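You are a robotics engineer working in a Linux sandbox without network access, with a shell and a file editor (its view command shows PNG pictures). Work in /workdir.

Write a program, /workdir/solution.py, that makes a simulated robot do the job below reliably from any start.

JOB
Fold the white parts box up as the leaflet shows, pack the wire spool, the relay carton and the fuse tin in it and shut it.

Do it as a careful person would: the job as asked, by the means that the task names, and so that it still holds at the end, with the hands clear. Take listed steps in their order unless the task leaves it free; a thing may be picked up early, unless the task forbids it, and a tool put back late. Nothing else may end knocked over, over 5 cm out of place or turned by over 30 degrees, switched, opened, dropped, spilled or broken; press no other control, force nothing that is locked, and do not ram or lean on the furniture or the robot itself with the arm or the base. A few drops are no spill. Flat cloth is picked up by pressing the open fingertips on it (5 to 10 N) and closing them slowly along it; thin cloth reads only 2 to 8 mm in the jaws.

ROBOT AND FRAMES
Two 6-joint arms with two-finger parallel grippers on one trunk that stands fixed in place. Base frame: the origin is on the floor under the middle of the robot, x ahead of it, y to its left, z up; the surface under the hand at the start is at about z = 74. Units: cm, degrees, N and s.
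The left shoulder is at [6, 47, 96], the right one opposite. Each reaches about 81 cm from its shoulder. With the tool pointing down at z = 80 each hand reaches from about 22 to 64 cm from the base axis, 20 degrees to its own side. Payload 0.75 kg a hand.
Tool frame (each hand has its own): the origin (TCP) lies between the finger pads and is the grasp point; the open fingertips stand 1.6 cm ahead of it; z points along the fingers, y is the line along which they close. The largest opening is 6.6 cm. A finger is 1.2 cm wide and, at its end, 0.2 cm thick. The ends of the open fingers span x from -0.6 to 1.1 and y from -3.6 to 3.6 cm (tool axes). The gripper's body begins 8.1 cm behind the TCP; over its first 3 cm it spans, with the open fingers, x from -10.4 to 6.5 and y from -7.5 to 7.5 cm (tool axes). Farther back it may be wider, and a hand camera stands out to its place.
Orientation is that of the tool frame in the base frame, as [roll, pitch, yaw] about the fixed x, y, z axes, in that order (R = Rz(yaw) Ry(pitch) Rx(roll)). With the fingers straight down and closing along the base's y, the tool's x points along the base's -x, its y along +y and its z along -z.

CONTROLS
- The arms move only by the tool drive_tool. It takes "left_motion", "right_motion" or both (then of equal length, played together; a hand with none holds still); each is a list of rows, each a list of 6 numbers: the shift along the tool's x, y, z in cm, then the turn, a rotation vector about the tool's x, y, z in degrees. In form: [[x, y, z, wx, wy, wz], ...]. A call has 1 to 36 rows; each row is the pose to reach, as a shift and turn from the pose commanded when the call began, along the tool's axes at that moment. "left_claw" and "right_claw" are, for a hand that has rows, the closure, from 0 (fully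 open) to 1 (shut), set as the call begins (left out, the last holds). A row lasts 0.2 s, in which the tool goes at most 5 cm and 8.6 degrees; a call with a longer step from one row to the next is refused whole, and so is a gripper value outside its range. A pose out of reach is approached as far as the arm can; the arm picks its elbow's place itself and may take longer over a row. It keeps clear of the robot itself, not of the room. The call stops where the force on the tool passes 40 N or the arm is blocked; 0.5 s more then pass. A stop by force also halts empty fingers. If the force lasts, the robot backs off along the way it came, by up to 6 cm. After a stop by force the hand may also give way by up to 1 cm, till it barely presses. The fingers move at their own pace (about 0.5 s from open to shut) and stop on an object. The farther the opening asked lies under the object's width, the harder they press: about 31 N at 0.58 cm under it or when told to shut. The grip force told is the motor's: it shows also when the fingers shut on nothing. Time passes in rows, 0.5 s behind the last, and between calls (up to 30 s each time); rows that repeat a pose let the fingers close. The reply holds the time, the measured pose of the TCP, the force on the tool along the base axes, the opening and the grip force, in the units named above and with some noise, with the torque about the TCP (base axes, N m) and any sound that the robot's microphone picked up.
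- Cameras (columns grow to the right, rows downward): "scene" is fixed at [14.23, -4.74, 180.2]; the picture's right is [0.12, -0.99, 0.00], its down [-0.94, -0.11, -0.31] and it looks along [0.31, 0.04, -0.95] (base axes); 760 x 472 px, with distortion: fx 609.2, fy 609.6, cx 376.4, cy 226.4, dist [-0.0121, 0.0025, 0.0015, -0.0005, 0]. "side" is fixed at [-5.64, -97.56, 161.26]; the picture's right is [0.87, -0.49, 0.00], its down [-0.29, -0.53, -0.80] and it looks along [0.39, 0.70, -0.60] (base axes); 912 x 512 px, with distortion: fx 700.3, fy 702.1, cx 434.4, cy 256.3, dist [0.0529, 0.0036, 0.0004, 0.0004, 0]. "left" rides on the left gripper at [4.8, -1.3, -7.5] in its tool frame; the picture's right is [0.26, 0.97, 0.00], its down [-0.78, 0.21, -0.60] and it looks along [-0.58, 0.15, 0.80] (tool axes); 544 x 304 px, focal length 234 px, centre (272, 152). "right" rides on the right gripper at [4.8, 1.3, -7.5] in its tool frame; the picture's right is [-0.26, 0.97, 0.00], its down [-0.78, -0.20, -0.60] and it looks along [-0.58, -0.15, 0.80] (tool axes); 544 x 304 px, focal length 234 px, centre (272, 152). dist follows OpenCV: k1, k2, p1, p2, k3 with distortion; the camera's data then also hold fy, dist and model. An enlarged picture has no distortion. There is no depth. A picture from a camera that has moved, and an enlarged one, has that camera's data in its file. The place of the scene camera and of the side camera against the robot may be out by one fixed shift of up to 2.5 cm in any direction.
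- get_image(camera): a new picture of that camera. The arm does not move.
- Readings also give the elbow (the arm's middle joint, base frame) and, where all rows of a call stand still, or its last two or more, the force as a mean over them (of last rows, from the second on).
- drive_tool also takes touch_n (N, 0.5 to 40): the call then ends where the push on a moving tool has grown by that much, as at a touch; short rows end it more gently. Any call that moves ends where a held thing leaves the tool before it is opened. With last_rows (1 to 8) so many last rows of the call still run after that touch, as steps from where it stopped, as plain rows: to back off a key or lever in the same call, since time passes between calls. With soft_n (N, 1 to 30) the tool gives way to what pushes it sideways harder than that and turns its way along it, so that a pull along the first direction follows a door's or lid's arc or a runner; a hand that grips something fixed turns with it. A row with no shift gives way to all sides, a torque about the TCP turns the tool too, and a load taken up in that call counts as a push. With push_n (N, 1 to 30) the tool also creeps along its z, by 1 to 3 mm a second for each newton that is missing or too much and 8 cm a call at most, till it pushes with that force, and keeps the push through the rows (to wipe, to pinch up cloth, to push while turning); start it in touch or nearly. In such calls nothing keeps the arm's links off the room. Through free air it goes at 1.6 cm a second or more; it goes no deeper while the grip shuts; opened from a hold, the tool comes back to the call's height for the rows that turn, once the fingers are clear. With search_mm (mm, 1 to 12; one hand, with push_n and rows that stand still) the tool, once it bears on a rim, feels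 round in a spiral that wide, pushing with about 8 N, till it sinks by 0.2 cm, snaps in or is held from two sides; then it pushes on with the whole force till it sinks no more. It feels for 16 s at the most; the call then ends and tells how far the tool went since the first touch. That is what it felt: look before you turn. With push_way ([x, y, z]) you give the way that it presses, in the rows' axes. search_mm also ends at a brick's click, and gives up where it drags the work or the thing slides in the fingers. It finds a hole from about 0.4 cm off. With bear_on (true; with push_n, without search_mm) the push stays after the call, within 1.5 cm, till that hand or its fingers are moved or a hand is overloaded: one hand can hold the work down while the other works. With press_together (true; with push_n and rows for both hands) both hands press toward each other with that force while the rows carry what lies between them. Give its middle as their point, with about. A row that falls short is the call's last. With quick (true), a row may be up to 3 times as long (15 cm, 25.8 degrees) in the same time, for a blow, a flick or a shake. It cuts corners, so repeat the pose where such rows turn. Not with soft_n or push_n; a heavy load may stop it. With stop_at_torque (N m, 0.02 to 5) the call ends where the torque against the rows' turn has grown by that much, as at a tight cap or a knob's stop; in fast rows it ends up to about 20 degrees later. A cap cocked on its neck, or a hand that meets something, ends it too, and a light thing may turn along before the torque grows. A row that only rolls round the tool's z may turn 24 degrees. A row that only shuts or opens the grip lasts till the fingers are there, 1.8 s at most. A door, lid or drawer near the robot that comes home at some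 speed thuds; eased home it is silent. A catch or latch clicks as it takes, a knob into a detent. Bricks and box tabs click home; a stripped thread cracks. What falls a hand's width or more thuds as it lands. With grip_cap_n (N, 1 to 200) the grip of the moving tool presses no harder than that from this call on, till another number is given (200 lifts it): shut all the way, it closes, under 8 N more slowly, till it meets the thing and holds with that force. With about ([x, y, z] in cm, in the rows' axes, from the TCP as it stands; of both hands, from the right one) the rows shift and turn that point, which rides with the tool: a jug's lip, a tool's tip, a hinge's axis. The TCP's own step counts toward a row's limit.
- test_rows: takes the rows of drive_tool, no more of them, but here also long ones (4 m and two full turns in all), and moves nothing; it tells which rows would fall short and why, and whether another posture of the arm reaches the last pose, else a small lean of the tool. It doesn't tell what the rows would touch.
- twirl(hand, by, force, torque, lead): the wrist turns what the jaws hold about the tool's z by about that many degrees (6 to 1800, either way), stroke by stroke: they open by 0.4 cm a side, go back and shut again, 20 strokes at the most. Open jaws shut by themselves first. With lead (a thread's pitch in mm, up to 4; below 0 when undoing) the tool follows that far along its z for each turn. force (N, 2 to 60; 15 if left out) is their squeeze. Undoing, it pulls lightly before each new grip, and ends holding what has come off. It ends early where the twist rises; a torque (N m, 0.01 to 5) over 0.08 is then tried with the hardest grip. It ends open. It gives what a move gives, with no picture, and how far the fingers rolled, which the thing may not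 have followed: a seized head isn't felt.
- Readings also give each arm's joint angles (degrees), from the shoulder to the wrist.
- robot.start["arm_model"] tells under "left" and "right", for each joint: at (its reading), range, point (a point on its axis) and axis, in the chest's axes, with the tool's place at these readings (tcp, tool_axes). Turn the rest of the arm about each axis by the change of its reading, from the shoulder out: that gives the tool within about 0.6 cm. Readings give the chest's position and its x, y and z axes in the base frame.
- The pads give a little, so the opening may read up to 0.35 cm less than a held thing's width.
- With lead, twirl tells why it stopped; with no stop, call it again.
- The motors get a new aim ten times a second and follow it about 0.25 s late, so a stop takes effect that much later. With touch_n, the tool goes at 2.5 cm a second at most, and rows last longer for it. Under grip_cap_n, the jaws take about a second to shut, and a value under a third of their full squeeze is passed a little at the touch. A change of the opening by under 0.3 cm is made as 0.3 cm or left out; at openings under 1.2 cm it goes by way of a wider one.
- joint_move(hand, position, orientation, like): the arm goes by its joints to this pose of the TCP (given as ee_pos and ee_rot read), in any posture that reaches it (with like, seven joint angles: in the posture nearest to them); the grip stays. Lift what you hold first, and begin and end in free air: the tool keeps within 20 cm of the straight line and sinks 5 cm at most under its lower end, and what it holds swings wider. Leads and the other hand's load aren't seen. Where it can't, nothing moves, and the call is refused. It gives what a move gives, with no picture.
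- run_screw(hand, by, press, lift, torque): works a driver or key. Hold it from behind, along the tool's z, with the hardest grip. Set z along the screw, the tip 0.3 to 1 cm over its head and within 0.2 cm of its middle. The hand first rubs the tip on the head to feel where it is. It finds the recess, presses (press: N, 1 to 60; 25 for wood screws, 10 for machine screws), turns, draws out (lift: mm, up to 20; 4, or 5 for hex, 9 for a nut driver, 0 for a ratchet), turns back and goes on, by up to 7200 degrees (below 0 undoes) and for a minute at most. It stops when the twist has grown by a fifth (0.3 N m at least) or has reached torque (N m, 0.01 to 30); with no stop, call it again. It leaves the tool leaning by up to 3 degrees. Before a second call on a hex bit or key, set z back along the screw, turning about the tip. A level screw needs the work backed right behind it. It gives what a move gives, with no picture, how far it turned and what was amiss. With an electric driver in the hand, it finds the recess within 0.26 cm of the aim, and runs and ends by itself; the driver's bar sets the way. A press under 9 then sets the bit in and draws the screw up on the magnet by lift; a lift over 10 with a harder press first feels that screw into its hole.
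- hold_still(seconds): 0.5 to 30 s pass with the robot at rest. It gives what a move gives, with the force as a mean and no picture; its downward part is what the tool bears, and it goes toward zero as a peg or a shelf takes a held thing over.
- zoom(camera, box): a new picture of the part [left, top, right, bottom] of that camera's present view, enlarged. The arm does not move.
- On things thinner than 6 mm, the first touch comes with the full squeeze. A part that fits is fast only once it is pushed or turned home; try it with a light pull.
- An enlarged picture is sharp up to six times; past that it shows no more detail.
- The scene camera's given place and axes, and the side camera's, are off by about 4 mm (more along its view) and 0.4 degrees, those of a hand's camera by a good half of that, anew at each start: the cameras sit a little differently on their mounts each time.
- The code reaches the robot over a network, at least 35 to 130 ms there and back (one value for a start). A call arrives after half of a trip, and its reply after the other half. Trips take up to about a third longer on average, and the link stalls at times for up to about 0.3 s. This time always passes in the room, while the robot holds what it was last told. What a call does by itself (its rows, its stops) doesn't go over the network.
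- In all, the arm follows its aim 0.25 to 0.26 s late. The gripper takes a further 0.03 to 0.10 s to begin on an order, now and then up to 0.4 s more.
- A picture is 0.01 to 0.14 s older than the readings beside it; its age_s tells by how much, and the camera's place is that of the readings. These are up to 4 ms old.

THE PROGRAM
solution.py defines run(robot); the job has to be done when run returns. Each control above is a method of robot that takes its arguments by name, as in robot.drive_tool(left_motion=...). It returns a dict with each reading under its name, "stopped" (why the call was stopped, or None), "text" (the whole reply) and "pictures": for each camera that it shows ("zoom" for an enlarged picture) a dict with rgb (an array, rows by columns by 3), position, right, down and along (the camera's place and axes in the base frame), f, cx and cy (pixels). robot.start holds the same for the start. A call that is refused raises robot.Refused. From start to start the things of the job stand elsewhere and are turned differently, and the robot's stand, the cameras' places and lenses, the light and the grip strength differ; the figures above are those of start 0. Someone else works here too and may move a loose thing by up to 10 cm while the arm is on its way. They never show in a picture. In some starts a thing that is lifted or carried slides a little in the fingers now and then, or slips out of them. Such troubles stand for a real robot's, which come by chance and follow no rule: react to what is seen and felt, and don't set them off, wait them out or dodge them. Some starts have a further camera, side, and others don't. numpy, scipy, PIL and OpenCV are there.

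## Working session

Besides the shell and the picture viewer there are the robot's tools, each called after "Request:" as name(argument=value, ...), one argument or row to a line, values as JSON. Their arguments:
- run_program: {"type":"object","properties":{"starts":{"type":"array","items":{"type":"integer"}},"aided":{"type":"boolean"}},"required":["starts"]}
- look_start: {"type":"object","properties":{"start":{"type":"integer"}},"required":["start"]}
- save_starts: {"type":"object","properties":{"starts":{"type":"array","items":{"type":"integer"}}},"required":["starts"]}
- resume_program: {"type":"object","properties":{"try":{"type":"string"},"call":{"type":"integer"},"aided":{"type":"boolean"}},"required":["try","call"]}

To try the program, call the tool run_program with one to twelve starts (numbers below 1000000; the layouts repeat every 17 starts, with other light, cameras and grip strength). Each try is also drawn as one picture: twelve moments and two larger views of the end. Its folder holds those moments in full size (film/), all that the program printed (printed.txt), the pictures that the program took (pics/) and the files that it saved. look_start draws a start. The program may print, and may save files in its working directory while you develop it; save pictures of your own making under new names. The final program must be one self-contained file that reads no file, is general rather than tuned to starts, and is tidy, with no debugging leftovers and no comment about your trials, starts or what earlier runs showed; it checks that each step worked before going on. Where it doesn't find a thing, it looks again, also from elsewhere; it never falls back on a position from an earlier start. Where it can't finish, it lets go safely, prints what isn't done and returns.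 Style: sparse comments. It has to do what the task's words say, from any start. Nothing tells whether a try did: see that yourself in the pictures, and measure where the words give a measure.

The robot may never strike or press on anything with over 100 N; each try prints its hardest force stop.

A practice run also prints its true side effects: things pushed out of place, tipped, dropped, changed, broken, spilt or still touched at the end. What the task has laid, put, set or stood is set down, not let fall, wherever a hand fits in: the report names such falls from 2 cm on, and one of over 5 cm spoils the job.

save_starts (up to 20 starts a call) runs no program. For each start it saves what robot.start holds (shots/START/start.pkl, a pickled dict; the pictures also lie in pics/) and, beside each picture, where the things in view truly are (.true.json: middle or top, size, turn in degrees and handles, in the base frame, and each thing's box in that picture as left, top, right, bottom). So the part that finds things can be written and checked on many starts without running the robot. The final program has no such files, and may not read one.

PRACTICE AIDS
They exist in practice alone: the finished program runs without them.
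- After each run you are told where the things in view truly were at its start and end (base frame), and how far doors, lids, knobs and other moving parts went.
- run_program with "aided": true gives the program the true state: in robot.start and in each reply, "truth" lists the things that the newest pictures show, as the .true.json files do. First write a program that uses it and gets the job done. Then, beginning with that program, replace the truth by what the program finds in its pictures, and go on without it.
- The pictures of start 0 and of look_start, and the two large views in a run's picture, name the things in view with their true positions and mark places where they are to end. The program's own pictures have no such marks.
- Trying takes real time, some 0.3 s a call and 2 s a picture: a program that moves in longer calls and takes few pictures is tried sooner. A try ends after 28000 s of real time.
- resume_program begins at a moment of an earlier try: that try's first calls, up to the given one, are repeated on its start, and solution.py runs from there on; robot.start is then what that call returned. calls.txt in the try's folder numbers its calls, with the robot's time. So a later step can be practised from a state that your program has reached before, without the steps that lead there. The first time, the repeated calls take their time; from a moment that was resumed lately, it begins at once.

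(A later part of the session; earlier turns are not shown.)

View /workdir/v/m.png

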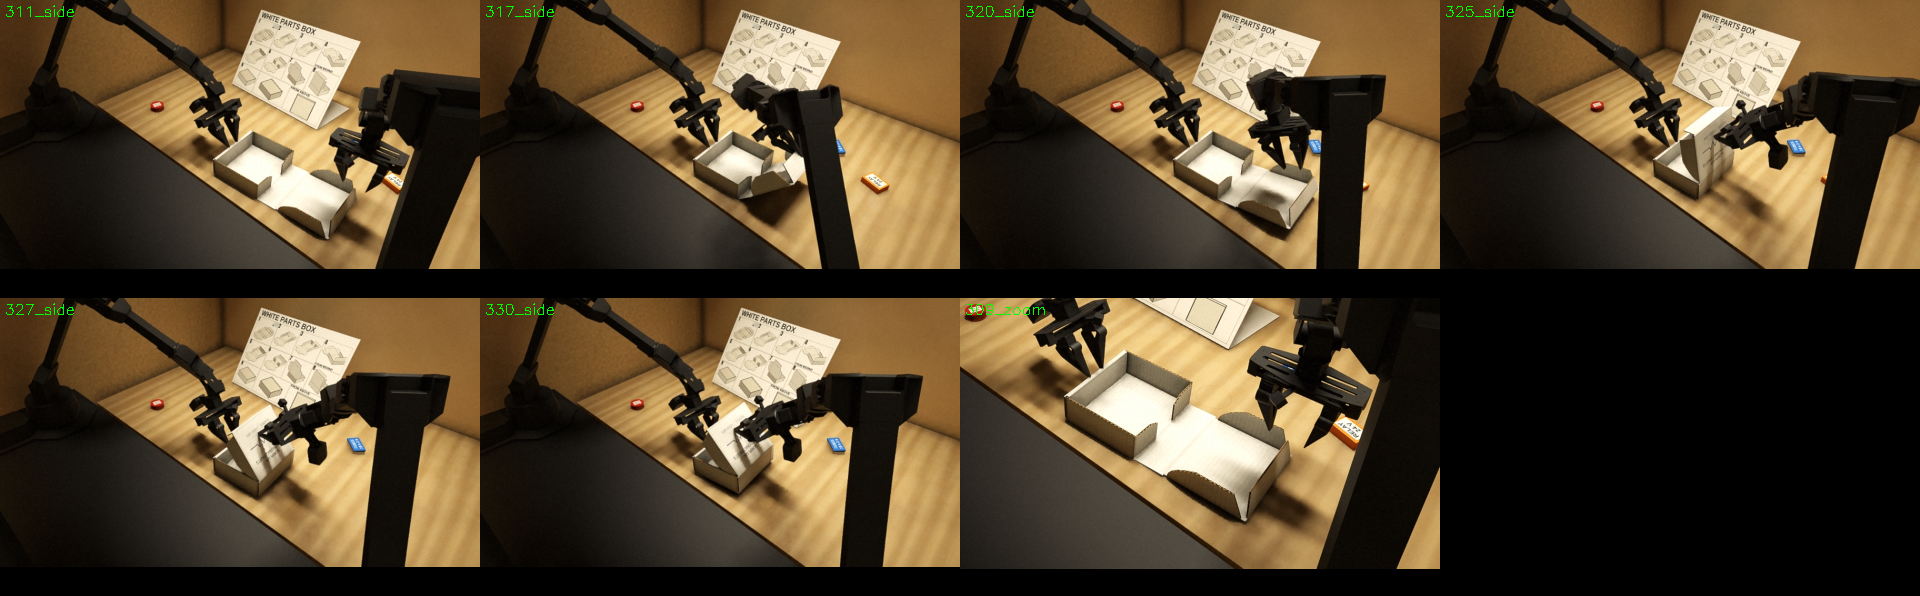

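```bash
cd /workdir; ls; ls src dev; wc -l src/*; cat src/a_core.py
```

```text
dev
pics
runs
shots
solution.py
src
start0
v
dev:
at
cal4.pkl
e1.py
e10.py
e11.py
e12.py
e2.py
e3.py
e4.py
e5.py
e6.py
e7.py
e8.py
e9.py
flat.py
geo.py
kin.py
lib0.py
lib1.py
mk
mk.sh
mock.py
mont.py
o
reach.py
rect.py
t.py
tr.py
x1.py
x2.py
x3.py
x4.py
x5.py
x6.py
x7.py
x8.py

src:
a_core.py
c_fold.py
y_state.py
z_dev.py
  296 src/a_core.py
  336 src/c_fold.py
    1 src/y_state.py
   59 src/z_dev.py
  692 total
"""Folds a roll-end mailer box with two arms, packs three things in it and shuts it."""
import re

import cv2
import numpy as np
from scipy.ndimage import map_coordinates
from scipy.optimize import least_squares
from scipy.spatial.transform import Rotation

TABLE = 74.0
JAWS = 6.6
X, Y, Z = np.eye(3)


class Failed(Exception):
    pass


# ---------------------------------------------------------------- poses

def unit(v):
    return np.asarray(v, float) / np.linalg.norm(v)


def sin(deg):
    return np.sin(np.radians(deg))


def cos(deg):
    return np.cos(np.radians(deg))


def ray(deg):
    return np.array([cos(deg), sin(deg)])


def rot(axis, deg):
    return cv2.Rodrigues(unit(axis) * np.radians(deg))[0]


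def rotvec(R):
    return Rotation.from_matrix(R).as_rotvec(degrees=True)


def pose(R, p):
    M = np.eye(4)
    M[:3, :3], M[:3, 3] = R, p
    return M


def shift(x, y, z):
    return pose(np.eye(3), [x, y, z])


def about(p, axis, deg):
    R = rot(axis, deg)
    return pose(R, p - R @ p)


def apply(M, points):
    return np.asarray(points, float) @ M[:3, :3].T + M[:3, 3]


def blend(A, B, t):
    turn = Rotation.from_rotvec(rotvec(A[:3, :3].T @ B[:3, :3]) * t, degrees=True).as_matrix()
    return pose(A[:3, :3] @ turn, A[:3, 3] * (1 - t) + B[:3, 3] * t)


def hand(point, fingers, jaws):
    """Fingertip pose; the hand's camera lies on the side jaws x fingers."""
    z = unit(fingers)
    y = unit(jaws - z * (z @ jaws))
    return pose(np.column_stack([np.cross(y, z), y, z]), point)


def ramp(a, b, step):
    return np.linspace(a, b, int(np.ceil(abs(b - a) / step)) + 1)


# ---------------------------------------------------------------- arms

TIP = shift(0, 0, 1.6)
UNTIP = shift(0, 0, -1.6)
UPPER, ELBOW_SET, FORE, WRIST = 30.0, 5.95, 30.0, 19.97 + 1.6
LOW = np.array([-172, -100, 17, -172, -102, -172])
HIGH = np.array([172, 68, 170, 172, 122, 172])
STIFF = np.array([1.5, 4.8, 4.2, 0.4, 0.9, 0.25])  # N m per degree
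PLAY = np.array([0.22, 0.58, 0.48, 0.17, 0.15, 0.24])  # degrees


class Arm:
    """Poses are true fingertip poses; offsets, sag, friction and load are fed forward."""

    def __init__(self, name, reading):
        self.name = name
        self.side = 1 if name == "left" else -1
        self.sign = np.array([-1, 1, 1, -1, 1, -1]) if name == "left" else np.ones(6)
        self.shoulder = np.array([6, 47.0 * self.side, 96])
        self.offset = np.zeros(6)
        self.bias = np.zeros(6)
        self.take(reading)
        self.resume()

    def take(self, reading):
        angles = np.array(reading[self.name + "_joint angles"])[[0, 1, 3, 4, 5, 6]]
        R = Rotation.from_euler("xyz", reading[self.name + "_ee_rot"], degrees=True).as_matrix()
        self.read = pose(R, reading[self.name + "_ee_pos"])
        fine = self.ik(self.read @ TIP, angles)
        self.joints = fine if fine is not None and np.abs(fine - angles).max() < 0.3 else angles
        self.force = np.array(reading[self.name + "_ft_force"])
        self.opening = reading[self.name + "_opening"]
        self.squeeze = reading[self.name + "_gripper_force"]

    def stay(self):
        """After a stop the robot holds the arm where it is."""
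        self.command = self.fk(self.joints - self.sag(self.joints)[0]) @ UNTIP

    def resume(self):
        self.stay()
        self.goal = self.tip()
        self.aim = self.joints + self.offset
        self.load = np.zeros(6)
        self.way = np.zeros(6)

    def chain(self, q):
        a = q * self.sign
        R1 = rot(Z, a[0])
        R2 = R1 @ rot(Y, a[1])
        R3 = R2 @ rot(Y, a[2])
        R4 = R3 @ rot(Z, a[3])
        R5 = R4 @ rot(Y, a[4])
        elbow = self.shoulder + R2 @ [ELBOW_SET, 0, UPPER]
        wrist = elbow + R3[:, 2] * FORE
        points = np.array([self.shoulder, self.shoulder, elbow, wrist, wrist, wrist])
        axes = np.array([Z, R2[:, 1], R3[:, 1], R4[:, 2], R5[:, 1], R5[:, 2]]) * self.sign[:, None]
        return pose(R5 @ rot(Z, a[5]), wrist + R5[:, 2] * WRIST), points, axes

    def fk(self, q):
        return self.chain(q)[0]

    def ik(self, M, near=None):
        """The joints for M nearest to the given ones; with none given, the wrist bends the usual way."""
        w = M[:3, 3] - M[:3, 2] * WRIST - self.shoulder
        upper = np.hypot(UPPER, ELBOW_SET)
        c = (w @ w - upper ** 2 - FORE ** 2) / (2 * upper * FORE)
        if abs(c) > 1:
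            return None
        bend, kink = np.arccos(c), np.arctan2(ELBOW_SET, UPPER)
        lift = np.arctan2(np.hypot(w[0], w[1]), w[2]) - np.arctan2(FORE * np.sin(bend), upper + FORE * c)
        a = np.degrees([np.arctan2(w[1], w[0]), lift - kink, bend + kink])
        W = (rot(Z, a[0]) @ rot(Y, a[1] + a[2])).T @ M[:3, :3]
        options = []
        for s in (1, -1):
            b = np.degrees([np.arctan2(s * W[1, 2], s * W[0, 2]), s * np.arccos(np.clip(W[2, 2], -1, 1)),
                            np.arctan2(s * W[2, 1], -s * W[2, 0])])
            q = np.r_[a, b] * self.sign
            if near is None:
                return q
            q[[3, 5]] += 360 * np.round((near - q)[[3, 5]] / 360)
            options.append(q)
        return min(options, key=lambda q: np.abs(q - near).sum())

    def posture(self, M):
        q = self.ik(M)
        return q if self.allows(q, 2) else None

    def allows(self, q, margin=0):
        return q is not None and (q - self.offset > LOW + margin).all() and (q - self.offset < HIGH - margin).all()

    def room(self, way):
        """The least distance in degrees from a joint's limit or a straight wrist along the way."""
        q, least = self.posture(way[0]), np.inf
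        for M in way:
            q = None if q is None else self.ik(M, q)
            if q is None:
                return -np.inf
            least = min(least, (q - self.offset - LOW).min(), (HIGH - q + self.offset).min(), q[4] - 12)
        return least

    def tip(self):
        return self.fk(self.joints + self.offset)

    def sag(self, q):
        M, p, axes = self.chain(q)
        masses = [((p[1] + p[2]) / 2, 0.9, 1), ((p[2] + p[3]) / 2, 0.8, 2),
                  (p[3] + M[:3, 2] * 4, 0.25, 4), (apply(M, [-2.5, 0, -13.6]), 0.6, 5)]
        g = np.array([sum(np.cross(c - p[j], -0.0981 * m * Z) @ axes[j] for c, m, k in masses if k >= j)
                      for j in range(6)])
        return g * [0, 0.13, 0.16, 0.7, 0.4, 0] + [0, 0.35, 0, 0, 0, 0], PLAY + [0, 0.08 * (g[1] - 6), 0, 0, 0, 0]

    def order(self, M, load):
        """The pose to command next so that the fingertips come to M and exert the wrench load."""
        q = self.ik(M, self.aim)
        if not self.allows(q):
            raise Failed(f"the {self.name} hand cannot reach {M[:3, 3].round(1)}")
        _, p, axes = self.chain(q)
        torque = ((np.cross(M[:3, 3] - p, load[:3]) + load[3:]) * axes).sum(1) / 100
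        aim = q + torque / STIFF
        self.way = np.clip(self.way + (aim - self.aim) / 0.12, -1, 1)
        self.aim, self.goal, self.load = aim, M, load
        sag, play = self.sag(q)
        return self.fk(aim - self.offset - sag - self.bias + play * self.way) @ UNTIP


def pressing(M, force, finger=0.0):
    """A waypoint that presses down on the table, with the fingertip at finger along the jaws."""
    push = -force * Z
    return M, np.r_[push, np.cross(M[:3, 1] * finger, push)]


class Rig:
    def __init__(self, robot):
        self.robot = robot
        self.arms = [Arm(name, robot.start) for name in ("left", "right")]
        self.text = ""
        self.carrying = False

    def call(self, control, **arguments):
        reply = getattr(self.robot, control)(**arguments)
        if "left_ee_pos" in reply:
            for arm in self.arms:
                arm.take(reply)
        self.text = reply["text"]
        return reply

    def place(self, arm, M):
        """Goes to M by the joints, which also fixes the commanded pose."""
        arm.aim = arm.posture(M)
        arm.way = np.sign(arm.aim - arm.joints - arm.offset)
        command = arm.order(M, np.zeros(6))
        like = np.insert(arm.aim, 2, 0)
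        angles = Rotation.from_matrix(command[:3, :3]).as_euler("xyz", degrees=True)
        self.call("joint_move", hand=arm.name, position=command[:3, 3].tolist(), orientation=angles.tolist(),
                  like=like.tolist())
        arm.command = command

    def rows(self, arm, way, step, turn):
        commands = []
        for point in way:
            M, load = point if isinstance(point, tuple) else (point, np.zeros(6))
            A, before = arm.goal, arm.load
            n = int(max(np.linalg.norm(M[:3, 3] - A[:3, 3]) / step,
                        np.linalg.norm(rotvec(A[:3, :3].T @ M[:3, :3])) / turn) + 0.999) or 1
            for t in np.arange(1, n + 1) / n:
                C = arm.order(blend(A, M, t), before + (load - before) * t)
                last = commands[-1] if commands else arm.command
                k = int(max(np.linalg.norm(C[:3, 3] - last[:3, 3]) / 4.9,
                            np.linalg.norm(rotvec(last[:3, :3].T @ C[:3, :3])) / 8.5)) + 1
                commands += [blend(last, C, (i + 1) / k) for i in range(k)]
        return commands

    def move(self, ways, opening=None, cap=None, step=3.0, turn=6.0, **more):
        """Leads the arms through their waypoints together; returns why they were stopped, or None."""
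        plans = {arm: self.rows(arm, way, step, turn) for arm, way in ways.items()}
        count, first = max(len(plan) for plan in plans.values()), 0
        while first < count:
            arguments = dict(more) if cap is None else dict(more, grip_cap_n=cap)
            for arm, plan in plans.items():
                part = (plan + plan[-1:] * count)[first:min(first + 36, count)]
                steps = [np.linalg.inv(arm.command) @ C for C in part]
                arguments[arm.name + "_motion"] = [[*S[:3, 3].tolist(), *rotvec(S[:3, :3]).tolist()] for S in steps]
                arm.command = part[-1]
                if opening is not None and arm in ways:
                    arguments[arm.name + "_claw"] = float(np.clip(1 - opening / JAWS, 0, 1))
            reply = self.call("drive_tool", **arguments)
            stopped = reply["stopped"] or ("out of reach" if "out of reach" in reply["text"] else None)
            row = re.search(r"row (\d+)", stopped or "")
            if row and "left the tool" in stopped and not self.carrying:
                first += min(int(row[1]), len(part))
                for arm in self.arms:
                    plans.setdefault(arm, [arm.command])
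                    arm.stay()
                count = max(count, first + 1)
            elif stopped:
                for arm in self.arms:
                    arm.resume()
                return stopped
            else:
                first += 36
        return None

    def travel(self, arm, M, opening=None):
        """Goes straight to M through free air, turning the hand the way its joints allow."""
        first, last = arm.ik(arm.goal, arm.aim), arm.posture(M)
        if last is None:
            raise Failed(f"the {arm.name} hand cannot reach {M[:3, 3].round(1)}")
        way = []
        for t in ramp(0, 1, 10 / max(np.abs(last - first).max(), 1))[1:]:
            W = arm.fk(first + (last - first) * t)
            straight = pose(W[:3, :3], arm.goal[:3, 3] * (1 - t) + M[:3, 3] * t)
            way.append(straight if arm.allows(arm.ik(straight, first + (last - first) * t), 1) else W)
        stopped = self.move({arm: way}, opening, step=4.0, turn=7.0)
        if not stopped:
            error = arm.joints + arm.offset - arm.aim
            arm.bias += 0.4 * np.clip(error, -0.6, 0.6)
        return stopped
```

```bash
cd /workdir; cat src/c_fold.py
```

```text
# ---------------------------------------------------------------- folding
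# Box frame: origin on the table under the middle of the base, y towards the lid, x towards the robot.
# It is left-handed when the lid lies to the left, so that one choreography serves both cases.

CARD = 0.3


class Job:
    def __init__(self, rig):
        self.rig = rig
        self.box = np.eye(4)
        self.front, self.rear = rig.arms

    def set_box(self, M):
        lid_left = M[1, 1] > 0
        self.box = M @ np.diag([-1 if lid_left else 1, 1, 1, 1])
        self.front, self.rear = self.rig.arms[::-1] if lid_left else self.rig.arms

    def world(self, M):
        return self.box @ M @ np.diag([1, np.sign(np.linalg.det(self.box)), 1, 1])

    def go(self, arm, way, **options):
        stopped = self.rig.move({arm: way}, **options)
        if stopped:
            raise Failed(f"the {arm.name} hand was stopped: {stopped}")

    def rise(self, arm, height, opening=None):
        M = arm.goal
        if M[2, 3] < TABLE + height:
            self.go(arm, [M, shift(0, 0, TABLE + height - M[2, 3]) @ M], opening=opening)

    def come(self, arm, M, height=9.0, opening=None):
        """Brings the hand over M."""
        self.rise(arm, height)
        stopped = self.rig.travel(arm, shift(0, 0, max(TABLE + height - M[2, 3], 0)) @ M, opening)
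        if stopped:
            raise Failed(f"the {arm.name} hand was stopped: {stopped}")

    def park(self, arm):
        self.come(arm, parked(arm), 12)

    def drag(self, target):
        """Slides the flat blank to the target pose under the fingertips of both hands."""
        start = self.box
        turn = rotvec(target[:3, :3] @ start[:3, :3].T)[2]
        stages = [pose(rot(Z, turn * t) @ start[:3, :3], start[:3, 3] * (1 - t) + target[:3, 3] * t)
                  for t in ramp(0, 1, 0.1)]
        holds = {}
        for arm, spot in ((self.front, (2, -10, CARD)), (self.rear, (2, 20, CARD))):
            points = [apply(B, spot) for B in stages]
            holds[arm] = upright(arm, points, np.cross(Z, points[0] - arm.shoulder))
            self.come(arm, holds[arm], 8, opening=0)
        self.rig.move({arm: [shift(0, 0, 1) @ M, M, pressing(M, 10), pressing(M, 10)] for arm, M in holds.items()}, step=1.5)
        ways = {}
        for arm, M in holds.items():
            spot = apply(np.linalg.inv(start), arm.tip()[:3, 3])
            points = np.array([apply(B, spot) for B in stages])
            ways[arm] = [(pose(M[:3, :3], p), np.r_[4.0 * unit(d + 1e-9) - 10 * Z, 0, 0, 0])
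                         for p, d in zip(points[1:], np.diff(points, axis=0))]
        self.rig.move(ways, step=1.0)
        self.rig.move({arm: [pressing(arm.tip(), 4), arm.tip(), shift(0, 0, 5) @ arm.tip()] for arm in holds})
        self.box = target

    def wait(self, seconds):
        self.rig.call("hold_still", seconds=seconds)

    def hold(self, arm, x, y, lean=30.0, z=CARD, force=15):
        """Presses the card down with two open fingertips, the hand leaning away from the other one."""
        away = 1 if arm is self.rear else -1
        M = self.world(hand([x, y, z + 0.55 * sin(lean)], [0, -away * sin(lean), -cos(lean)], -away * X))
        if np.linalg.norm(M - arm.goal) < 6:
            self.let_go(arm, 1.5)
        else:
            self.come(arm, M, 9, JAWS)
        self.go(arm, [shift(0, 0, 1.2) @ M, M, pressing(M, force / 2), pressing(M, force)], step=1.5)

    def let_go(self, arm, height):
        M = arm.tip()
        self.go(arm, [M, M, shift(0, 0, height) @ M])

    def raise_panel(self, arm, hinge, out, width, facing, goal=None, least_lean=0):
        """Picks a flat panel's edge up and, with a goal, bends the panel over to that angle.

        One fingertip stands on the card inside the hinge while the other takes the edge and the hand
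        rolls inwards. The crease keeps part of that, so the next stroke takes the edge higher on the pad."""
        hinge, along = np.array([*hinge, 0.0]), np.cross(out, Z)
        own = np.sign(along @ (apply(np.linalg.inv(self.box), arm.shoulder) - hinge))

        def face(angle, radius=width):
            return np.array([radius * cos(angle) + 0.15 * sin(angle), 0.15 + radius * sin(angle) - 0.15 * cos(angle)])

        def fingers(middle, roll, lean):
            down = (out * sin(roll) - Z * cos(roll)) * cos(lean) - along * own * sin(lean)
            p = hinge + out * middle[0] + Z * (middle[1] + 0.55 * sin(lean))
            return self.world(hand(p, down, (out * cos(roll) + Z * sin(roll)) * facing))

        gap = min(width + 1.3, JAWS)
        span = gap - 0.45
        foot = np.array([width - span, CARD])

        outward = self.box[:3, :3] @ out

        def standing(roll, gap, force=0, push=0):
            M = fingers(foot + np.array([cos(roll), sin(roll)]) * gap / 2, roll, lean)
            load = pressing(M, force, -gap / 2 * np.sign(M[:3, 1] @ outward))[1]
            return (M, load - np.r_[push * outward, 0, 0, 0]) if force else M

        for lean in range(least_lean, 32, 2):
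            if arm.room([shift(0, 0, z) @ standing(-3, gap) for z in (9, -0.5)] + [standing(44, 6)]) > 3:
                break
        self.come(arm, standing(-2.8, gap), 9, gap)
        for level, roll, push in ((-2.8, 28, 6), (-2, 38, 3)):
            self.go(arm, [shift(0, 0, 0.6) @ standing(level, gap)] + [standing(level, gap, f) for f in (0, 10, 20, 20)], step=1.5)
            self.go(arm, [standing(r, span, 20, min(2 * (r - level), push)) for r in ramp(level, 1.5, 0.35)], opening=width - 0.35, cap=12)
            self.go(arm, [standing(r, span - r * 0.012, 20, push) for r in ramp(2, roll, 2)])
            if DEBUG: show(self, f'rolled lean {lean}', arm, [])
            self.wait(3)
            self.go(arm, [standing(roll, gap, 4)] * 2, opening=gap)
            self.go(arm, [shift(0, 0, 0.3) @ standing(r, gap) for r in ramp(roll, 0, 6)])
            if DEBUG: resee(self)
        if DEBUG: show(self, f'let go', arm)
        if goal is None:
            return
        way = []
        for a in ramp(12, goal, 6):
            pad = face(a) - [0, 1.1] if a < 90 else face(a, width - 1.1) + [0.1 * (sin(a) - 1), 0]
            M = fingers(pad - [gap / 2, 0], 0, lean)
            push = self.box[:3, :3] @ (Z * cos(a) - out * sin(a)) * a * 0.018
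            way.append((M, np.r_[push, 0, 0, 0]))
        self.go(arm, way)
        self.wait(10)
        if DEBUG: show(self, f'swept', arm)
        back = [M for M, _ in way[::-1] if M[2, 3] >= 0][:int((goal - 70) / 6)]
        self.go(arm, back + [shift(0, 0, 4) @ back[-1]])

    def fold_ear(self, arm, x, y, goal=148):
        """Takes the ear at corner (x, y) by its upper edge and turns it about its hinge."""
        hinge = np.array([8.65 * x, 7.32 * y, 3.6])

        def held(angle, facing=None):
            radial = np.array([-x * sin(angle), y * cos(angle), 0])
            return self.world(hand(hinge + radial * 3.4, -Z, np.cross(Z, radial) * (facing or way_round)))

        way_round = max((1, -1), key=lambda f: arm.room([held(a, f) for a in ramp(0, goal, 20)]))
        self.come(arm, held(0), 9, 4.0)
        self.go(arm, [shift(*self.box[:3, 0] * x * 0.5) @ held(0)])
        self.go(arm, [held(0)] * 7, opening=0, cap=15)
        if DEBUG: show(self, f'ear taken', arm)
        self.go(arm, [held(a) for a in ramp(0, goal, 6)], turn=7)
        self.wait(10)
        if DEBUG: show(self, f'ear bent', arm)
        self.go(arm, [held(a) for a in ramp(goal, 90, 6)], turn=7)
        self.go(arm, [held(90)] * 2 + [shift(0, 0, 5) @ held(90)], opening=2.5)

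    def across(self, y, z, roll, x=0.0):
        """A hand whose jaws close in the y-z plane; a positive roll points its fingers towards the lid."""
        return self.world(hand([x, y, z], [0, sin(roll), -cos(roll)], [0, -cos(roll), -sin(roll)]))

    def roll_front(self):
        """Lifts the front wall by its raised end, rolls the inner wall over and clamps the two together."""
        arm, x = self.front, -4.5

        def arc(angle):
            return np.array([-7.65, 0]) + max(9.6 - angle * 0.02, 8.9) * np.array([-cos(angle), sin(angle)])

        def rolled(angle):
            return np.array([-7.68 + 4.0 * sin(angle) - 0.15 * cos(angle), 6.1 + 4.0 * cos(angle) + 0.15 * sin(angle)])

        def inner(point, roll, gap, push=(0, 0)):
            M = self.across(*(point - np.array([cos(roll), sin(roll)]) * gap / 2), roll, x)
            force = self.box[:3, :3] @ [0, *push]
            return M, np.r_[force, np.cross(apply(self.box, [x, *point]) - M[:3, 3], force)]

        self.rise(arm, 5)
        self.go(arm, [self.across(-21.5, 5, 35, x), self.across(-21, 1.0, 35, x)], opening=0, cap=200)
        self.go(arm, [self.across(y, 0.6, 35, x) for y in (-19.5, -17.4)] + [inner(arc(a), 35, 0) for a in ramp(10, 45, 5)], step=1.0)
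        self.go(arm, [arm.goal] * 3, opening=JAWS)
        self.go(arm, [inner(arc(a), 35, JAWS, (2, 0)) for a in ramp(68, 106, 4)])
        if DEBUG: show(self, 'front up', arm, ['side'])
        self.go(arm, [inner(rolled(a), np.interp(a, (50, 110), (35, 0)), JAWS, (1, -5)) for a in ramp(50, 110, 3)])
        if DEBUG: show(self, 'front over', arm, ['side'])
        self.go(arm, [inner(rolled(a), 0, 4.3, (0, -5)) for a in (114, 118, 122, 126)], opening=4.3)
        if DEBUG: show(self, 'front 126', arm, ['side'])
        way = [self.across(np.interp(t, (0, 1), (-6.4, -7.35)), np.interp(t, (0, 1), (3.4, 1.3)), 0, x) for t in ramp(0, 1, 0.1)]
        self.go(arm, [pressing(M, 4) for M in way], opening=0, cap=12)
        if DEBUG: show(self, 'wiped', arm, ['side'])
        self.go(arm, [pressing(way[-1], 3)] * 4, opening=0, cap=200)
        if DEBUG: show(self, 'clamped', arm, ['side'])

    def press_front(self):
        """Presses the rolled edge down while the clamp eases, so that the tabs click home."""
        arm = self.rear
        M = self.world(hand([6.0, -7.15, 5.8], [-0.25, -0.45, -1], -X))
        self.let_go(arm, 9)
        self.come(arm, M, 9, 0)
        self.go(arm, [shift(0, 0, 1) @ M, M] + [pressing(M, f) for f in (10, 20, 28, 28)], step=1.0)
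        self.go(self.front, [(self.front.goal, self.front.load)] * 4, opening=1.6)
        if DEBUG: show(self, 'pressed', arm, ['side'])
        self.let_go(arm, 4)

    def slide(self, target):
        """Slides the tray to the target pose by its front wall."""
        arm = self.front
        M = self.across(-7.33, 2.5, 0, -4.5)
        self.go(arm, [M] * 6, opening=0, cap=200)
        self.go(arm, [pressing(M, 3), pressing(target @ np.linalg.inv(self.box) @ M, 3)], step=1.0, turn=2)
        self.box = target
        self.go(arm, [arm.goal] * 3 + [shift(0, 0, 6) @ arm.goal], opening=3)

    def under(self, y, z, lean=50):
        """The rear hand leaning back, with the upper corners of its fingertips at (y, z)."""
        return self.world(hand([0, y + 0.55 * cos(lean), z - 0.55 * sin(lean)], [0, -sin(lean), -cos(lean)], -X))

    def raise_back(self):
        """Gets under the raised flap and swings the lid up until the back wall stands."""
        arm = self.rear
        self.come(arm, self.under(33.5, 1.1), 8, 3)
        way = [self.under(33.5, 1.1), self.under(30.8, 1.1)]
        for a in ramp(4, 100, 4):
            radius = np.interp(a, (4, 40, 100), (23.1, 21.5, 19))
            way.append(self.under(7.66 + radius * cos(a), radius * sin(a)))
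        self.go(arm, way, step=1.5)
        self.wait(10)
        if DEBUG: show(self, 'back up', arm, ['side', 'scene'])
        self.go(arm, way[:9:-1] + [shift(*self.box[:3, 1] * 4) @ way[10]])
        if DEBUG: show(self, 'back free', arm, ['side', 'scene'])

    def fold_wing(self, x, wall, lid, goal=150):
        """Takes the wing on side x by its end and turns it about its hinge."""
        arm = self.rear

        def held(angle, wall, facing=None, back=0):
            along, normal = np.array([0, cos(wall + lid), sin(wall + lid)]), np.array([0, -sin(wall + lid), cos(wall + lid)])
            radial = x * X * cos(angle) + normal * sin(angle)
            tilt = np.interp(angle, (30, 130), (4, 25))
            fingers = -along * cos(tilt) - radial * sin(tilt)
            point = [8.21 * x, 7.66 + 5.3 * cos(wall), 0.15 + 5.3 * sin(wall)] + along * 10.9 + radial * 3.1
            return self.world(hand(point - fingers * back, fingers, np.cross(along, radial) * (facing or way_round)))

        def path(steep, facing=None):
            return [held(0, w, facing) for w in ramp(wall, steep, 5)] + [held(a, steep, facing) for a in ramp(0, goal, 6)]

        steep, way_round = max(((w, f) for w in (55, 65, 75) for f in (1, -1)),
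                               key=lambda c: arm.room([held(0, wall, c[1], 5)] + path(*c)))
        if DEBUG: log('wing', steep, way_round, arm.room(path(steep)))
        self.come(arm, held(0, wall, back=5), 20, 5)
        self.go(arm, [held(0, wall, back=5), held(0, wall)], step=1.5)
        self.go(arm, [held(0, wall)] * 7, opening=0, cap=20)
        if DEBUG: show(self, 'wing taken', arm, ['side', 'scene'])
        self.go(arm, path(steep), turn=7)
        self.wait(10)
        if DEBUG: show(self, 'wing bent', arm, ['side', 'scene'])
        self.go(arm, [held(a, steep) for a in ramp(goal, 90, 6)] + [held(90, w) for w in ramp(steep, wall, 5)], turn=7)
        self.go(arm, [held(90, wall)] * 2 + [held(90, wall, back=10)], opening=2.5)
        if DEBUG: show(self, 'wing free', arm, ['side', 'scene'])

    def fold_flap(self, wall, lid, flap, goal=166):
        """Takes the flap, lays the lid back while turning the flap up, and presses the flap over."""
        arm = self.rear

        def held(wall, lid, slope, back=0):
            point = [7.66, 0.15] + 5.3 * ray(wall) + 14.3 * ray(wall + lid) + (3.0 + back) * ray(slope)
            return self.across(*point, slope - 90)

        def pushing(angle):
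            point = [27.26, 0.15] + 3.4 * ray(angle) + 0.15 * ray(angle - 90)
            return self.across(point[0] - 1.2, point[1], 0), np.r_[self.box[:3, :3] @ [0, *(3 * ray(angle + 90))], 0, 0, 0]

        slope = wall + lid + flap
        self.come(arm, held(wall, lid, slope, 5), 20, 5)
        self.go(arm, [held(wall, lid, slope, 5), held(wall, lid, slope)], step=1.5)
        self.go(arm, [arm.goal] * 7, opening=0, cap=20)
        if DEBUG: show(self, 'flap taken', arm, ['side', 'scene'])
        self.go(arm, [held(wall * (1 - t), lid * (1 - t), slope + (100 - slope) * t) for t in ramp(0, 1, 0.06)])
        if DEBUG: show(self, 'laid back', arm, ['side', 'scene'])
        self.go(arm, [pushing(100)] * 2 + [pushing(a) for a in ramp(100, goal, 5)], opening=2.4)
        self.wait(10)
        if DEBUG: show(self, 'flap bent', arm, ['side', 'scene'])
        self.go(arm, [pushing(a)[0] for a in ramp(goal, 95, 6)] + [self.across(27.5, 4, 0), self.across(27.5, 12, 0)], opening=5)
        if DEBUG: show(self, 'flap free', arm, ['side', 'scene'])

    def lift_lid(self, flap=100):
        arm = self.rear

        def held(wall):
            return self.across(*([7.66, 0.15] + 19.6 * ray(wall) + 3.0 * ray(wall + flap)), wall + flap - 90)

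        self.come(arm, held(0), 9, 4)
        self.go(arm, [held(0)], step=1.5)
        self.go(arm, [arm.goal] * 7, opening=0, cap=20)
        self.go(arm, [held(a) for a in ramp(0, 45, 4)])
        self.wait(5)
        if DEBUG: show(self, 'lifted', arm, ['side'])
        self.go(arm, [held(a) for a in ramp(45, 20, 4)])
        self.go(arm, [arm.goal] * 3 + [arm.goal @ shift(0, 0, -5)], opening=4)
        if DEBUG: show(self, 'lid free', arm, ['side'])

    def on_lid(self, wall, lid, radius, clear=0.0):
        """The rear hand's fingertips on the outside of the lid."""
        slope = wall + lid
        point = [7.66, 0.15] + 5.3 * ray(wall) + radius * ray(slope)
        point += ray(slope - 90) * (0.15 + 0.55 * abs(sin(slope - 130)) + clear)
        return self.world(hand([0, *point], [0, -sin(50), -cos(50)], -X))

    def shut(self):
        arm = self.rear
        self.come(arm, self.under(30, 1.4), 14, 3)
        way = [self.under(30, 1.4), self.under(25.8, 1.4)]
        for a in ramp(8, 70, 4):
            way.append(self.under(*([7.66, 0] + np.interp(a, (8, 45, 70), (18.2, 17.5, 15.5)) * ray(a))))
        self.go(arm, way + [self.on_lid(w, 10, 10) for w in ramp(70, 90, 4)], step=1.5)
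        if DEBUG: show(self, 'up', arm, ['side'])
        for part in (ramp(12, 40, 4), ramp(40, 55, 3), ramp(55, 68, 3), ramp(68, 80, 3), ramp(80, 90, 2)):
            self.go(arm, [self.on_lid(np.interp(a, (50, 65, 78, 88), (90, 86, 86, 90)), a, 10) for a in part])
            if DEBUG: show(self, 'closing', arm, ['side', 'scene'])
        self.go(arm, [pressing(arm.goal, 6)] * 3)
        if DEBUG: show(self, 'pressed', arm, ['side', 'scene'])
        self.wait(10)
        self.let_go(arm, 4)
        if DEBUG: show(self, 'let go', arm, ['side', 'scene'])


def upright(arm, points, jaws):
    """The steepest hand that reaches all the points; its pose at the first."""
    out = unit((np.mean(points, axis=0) - arm.shoulder) * [1, 1, 0])
    for lean in range(0, 50, 3):
        fingers = out * sin(lean) - Z * cos(lean)
        if all(arm.posture(hand(p + Z * up, fingers, jaws)) is not None for p in points for up in (0, 8)):
            return hand(points[0], fingers, jaws)
    raise Failed(f"the {arm.name} hand cannot reach {np.round(points[0], 1)}")


def parked(arm):
    return hand([33, 36 * arm.side, TABLE + 24], -Z, Y)
```

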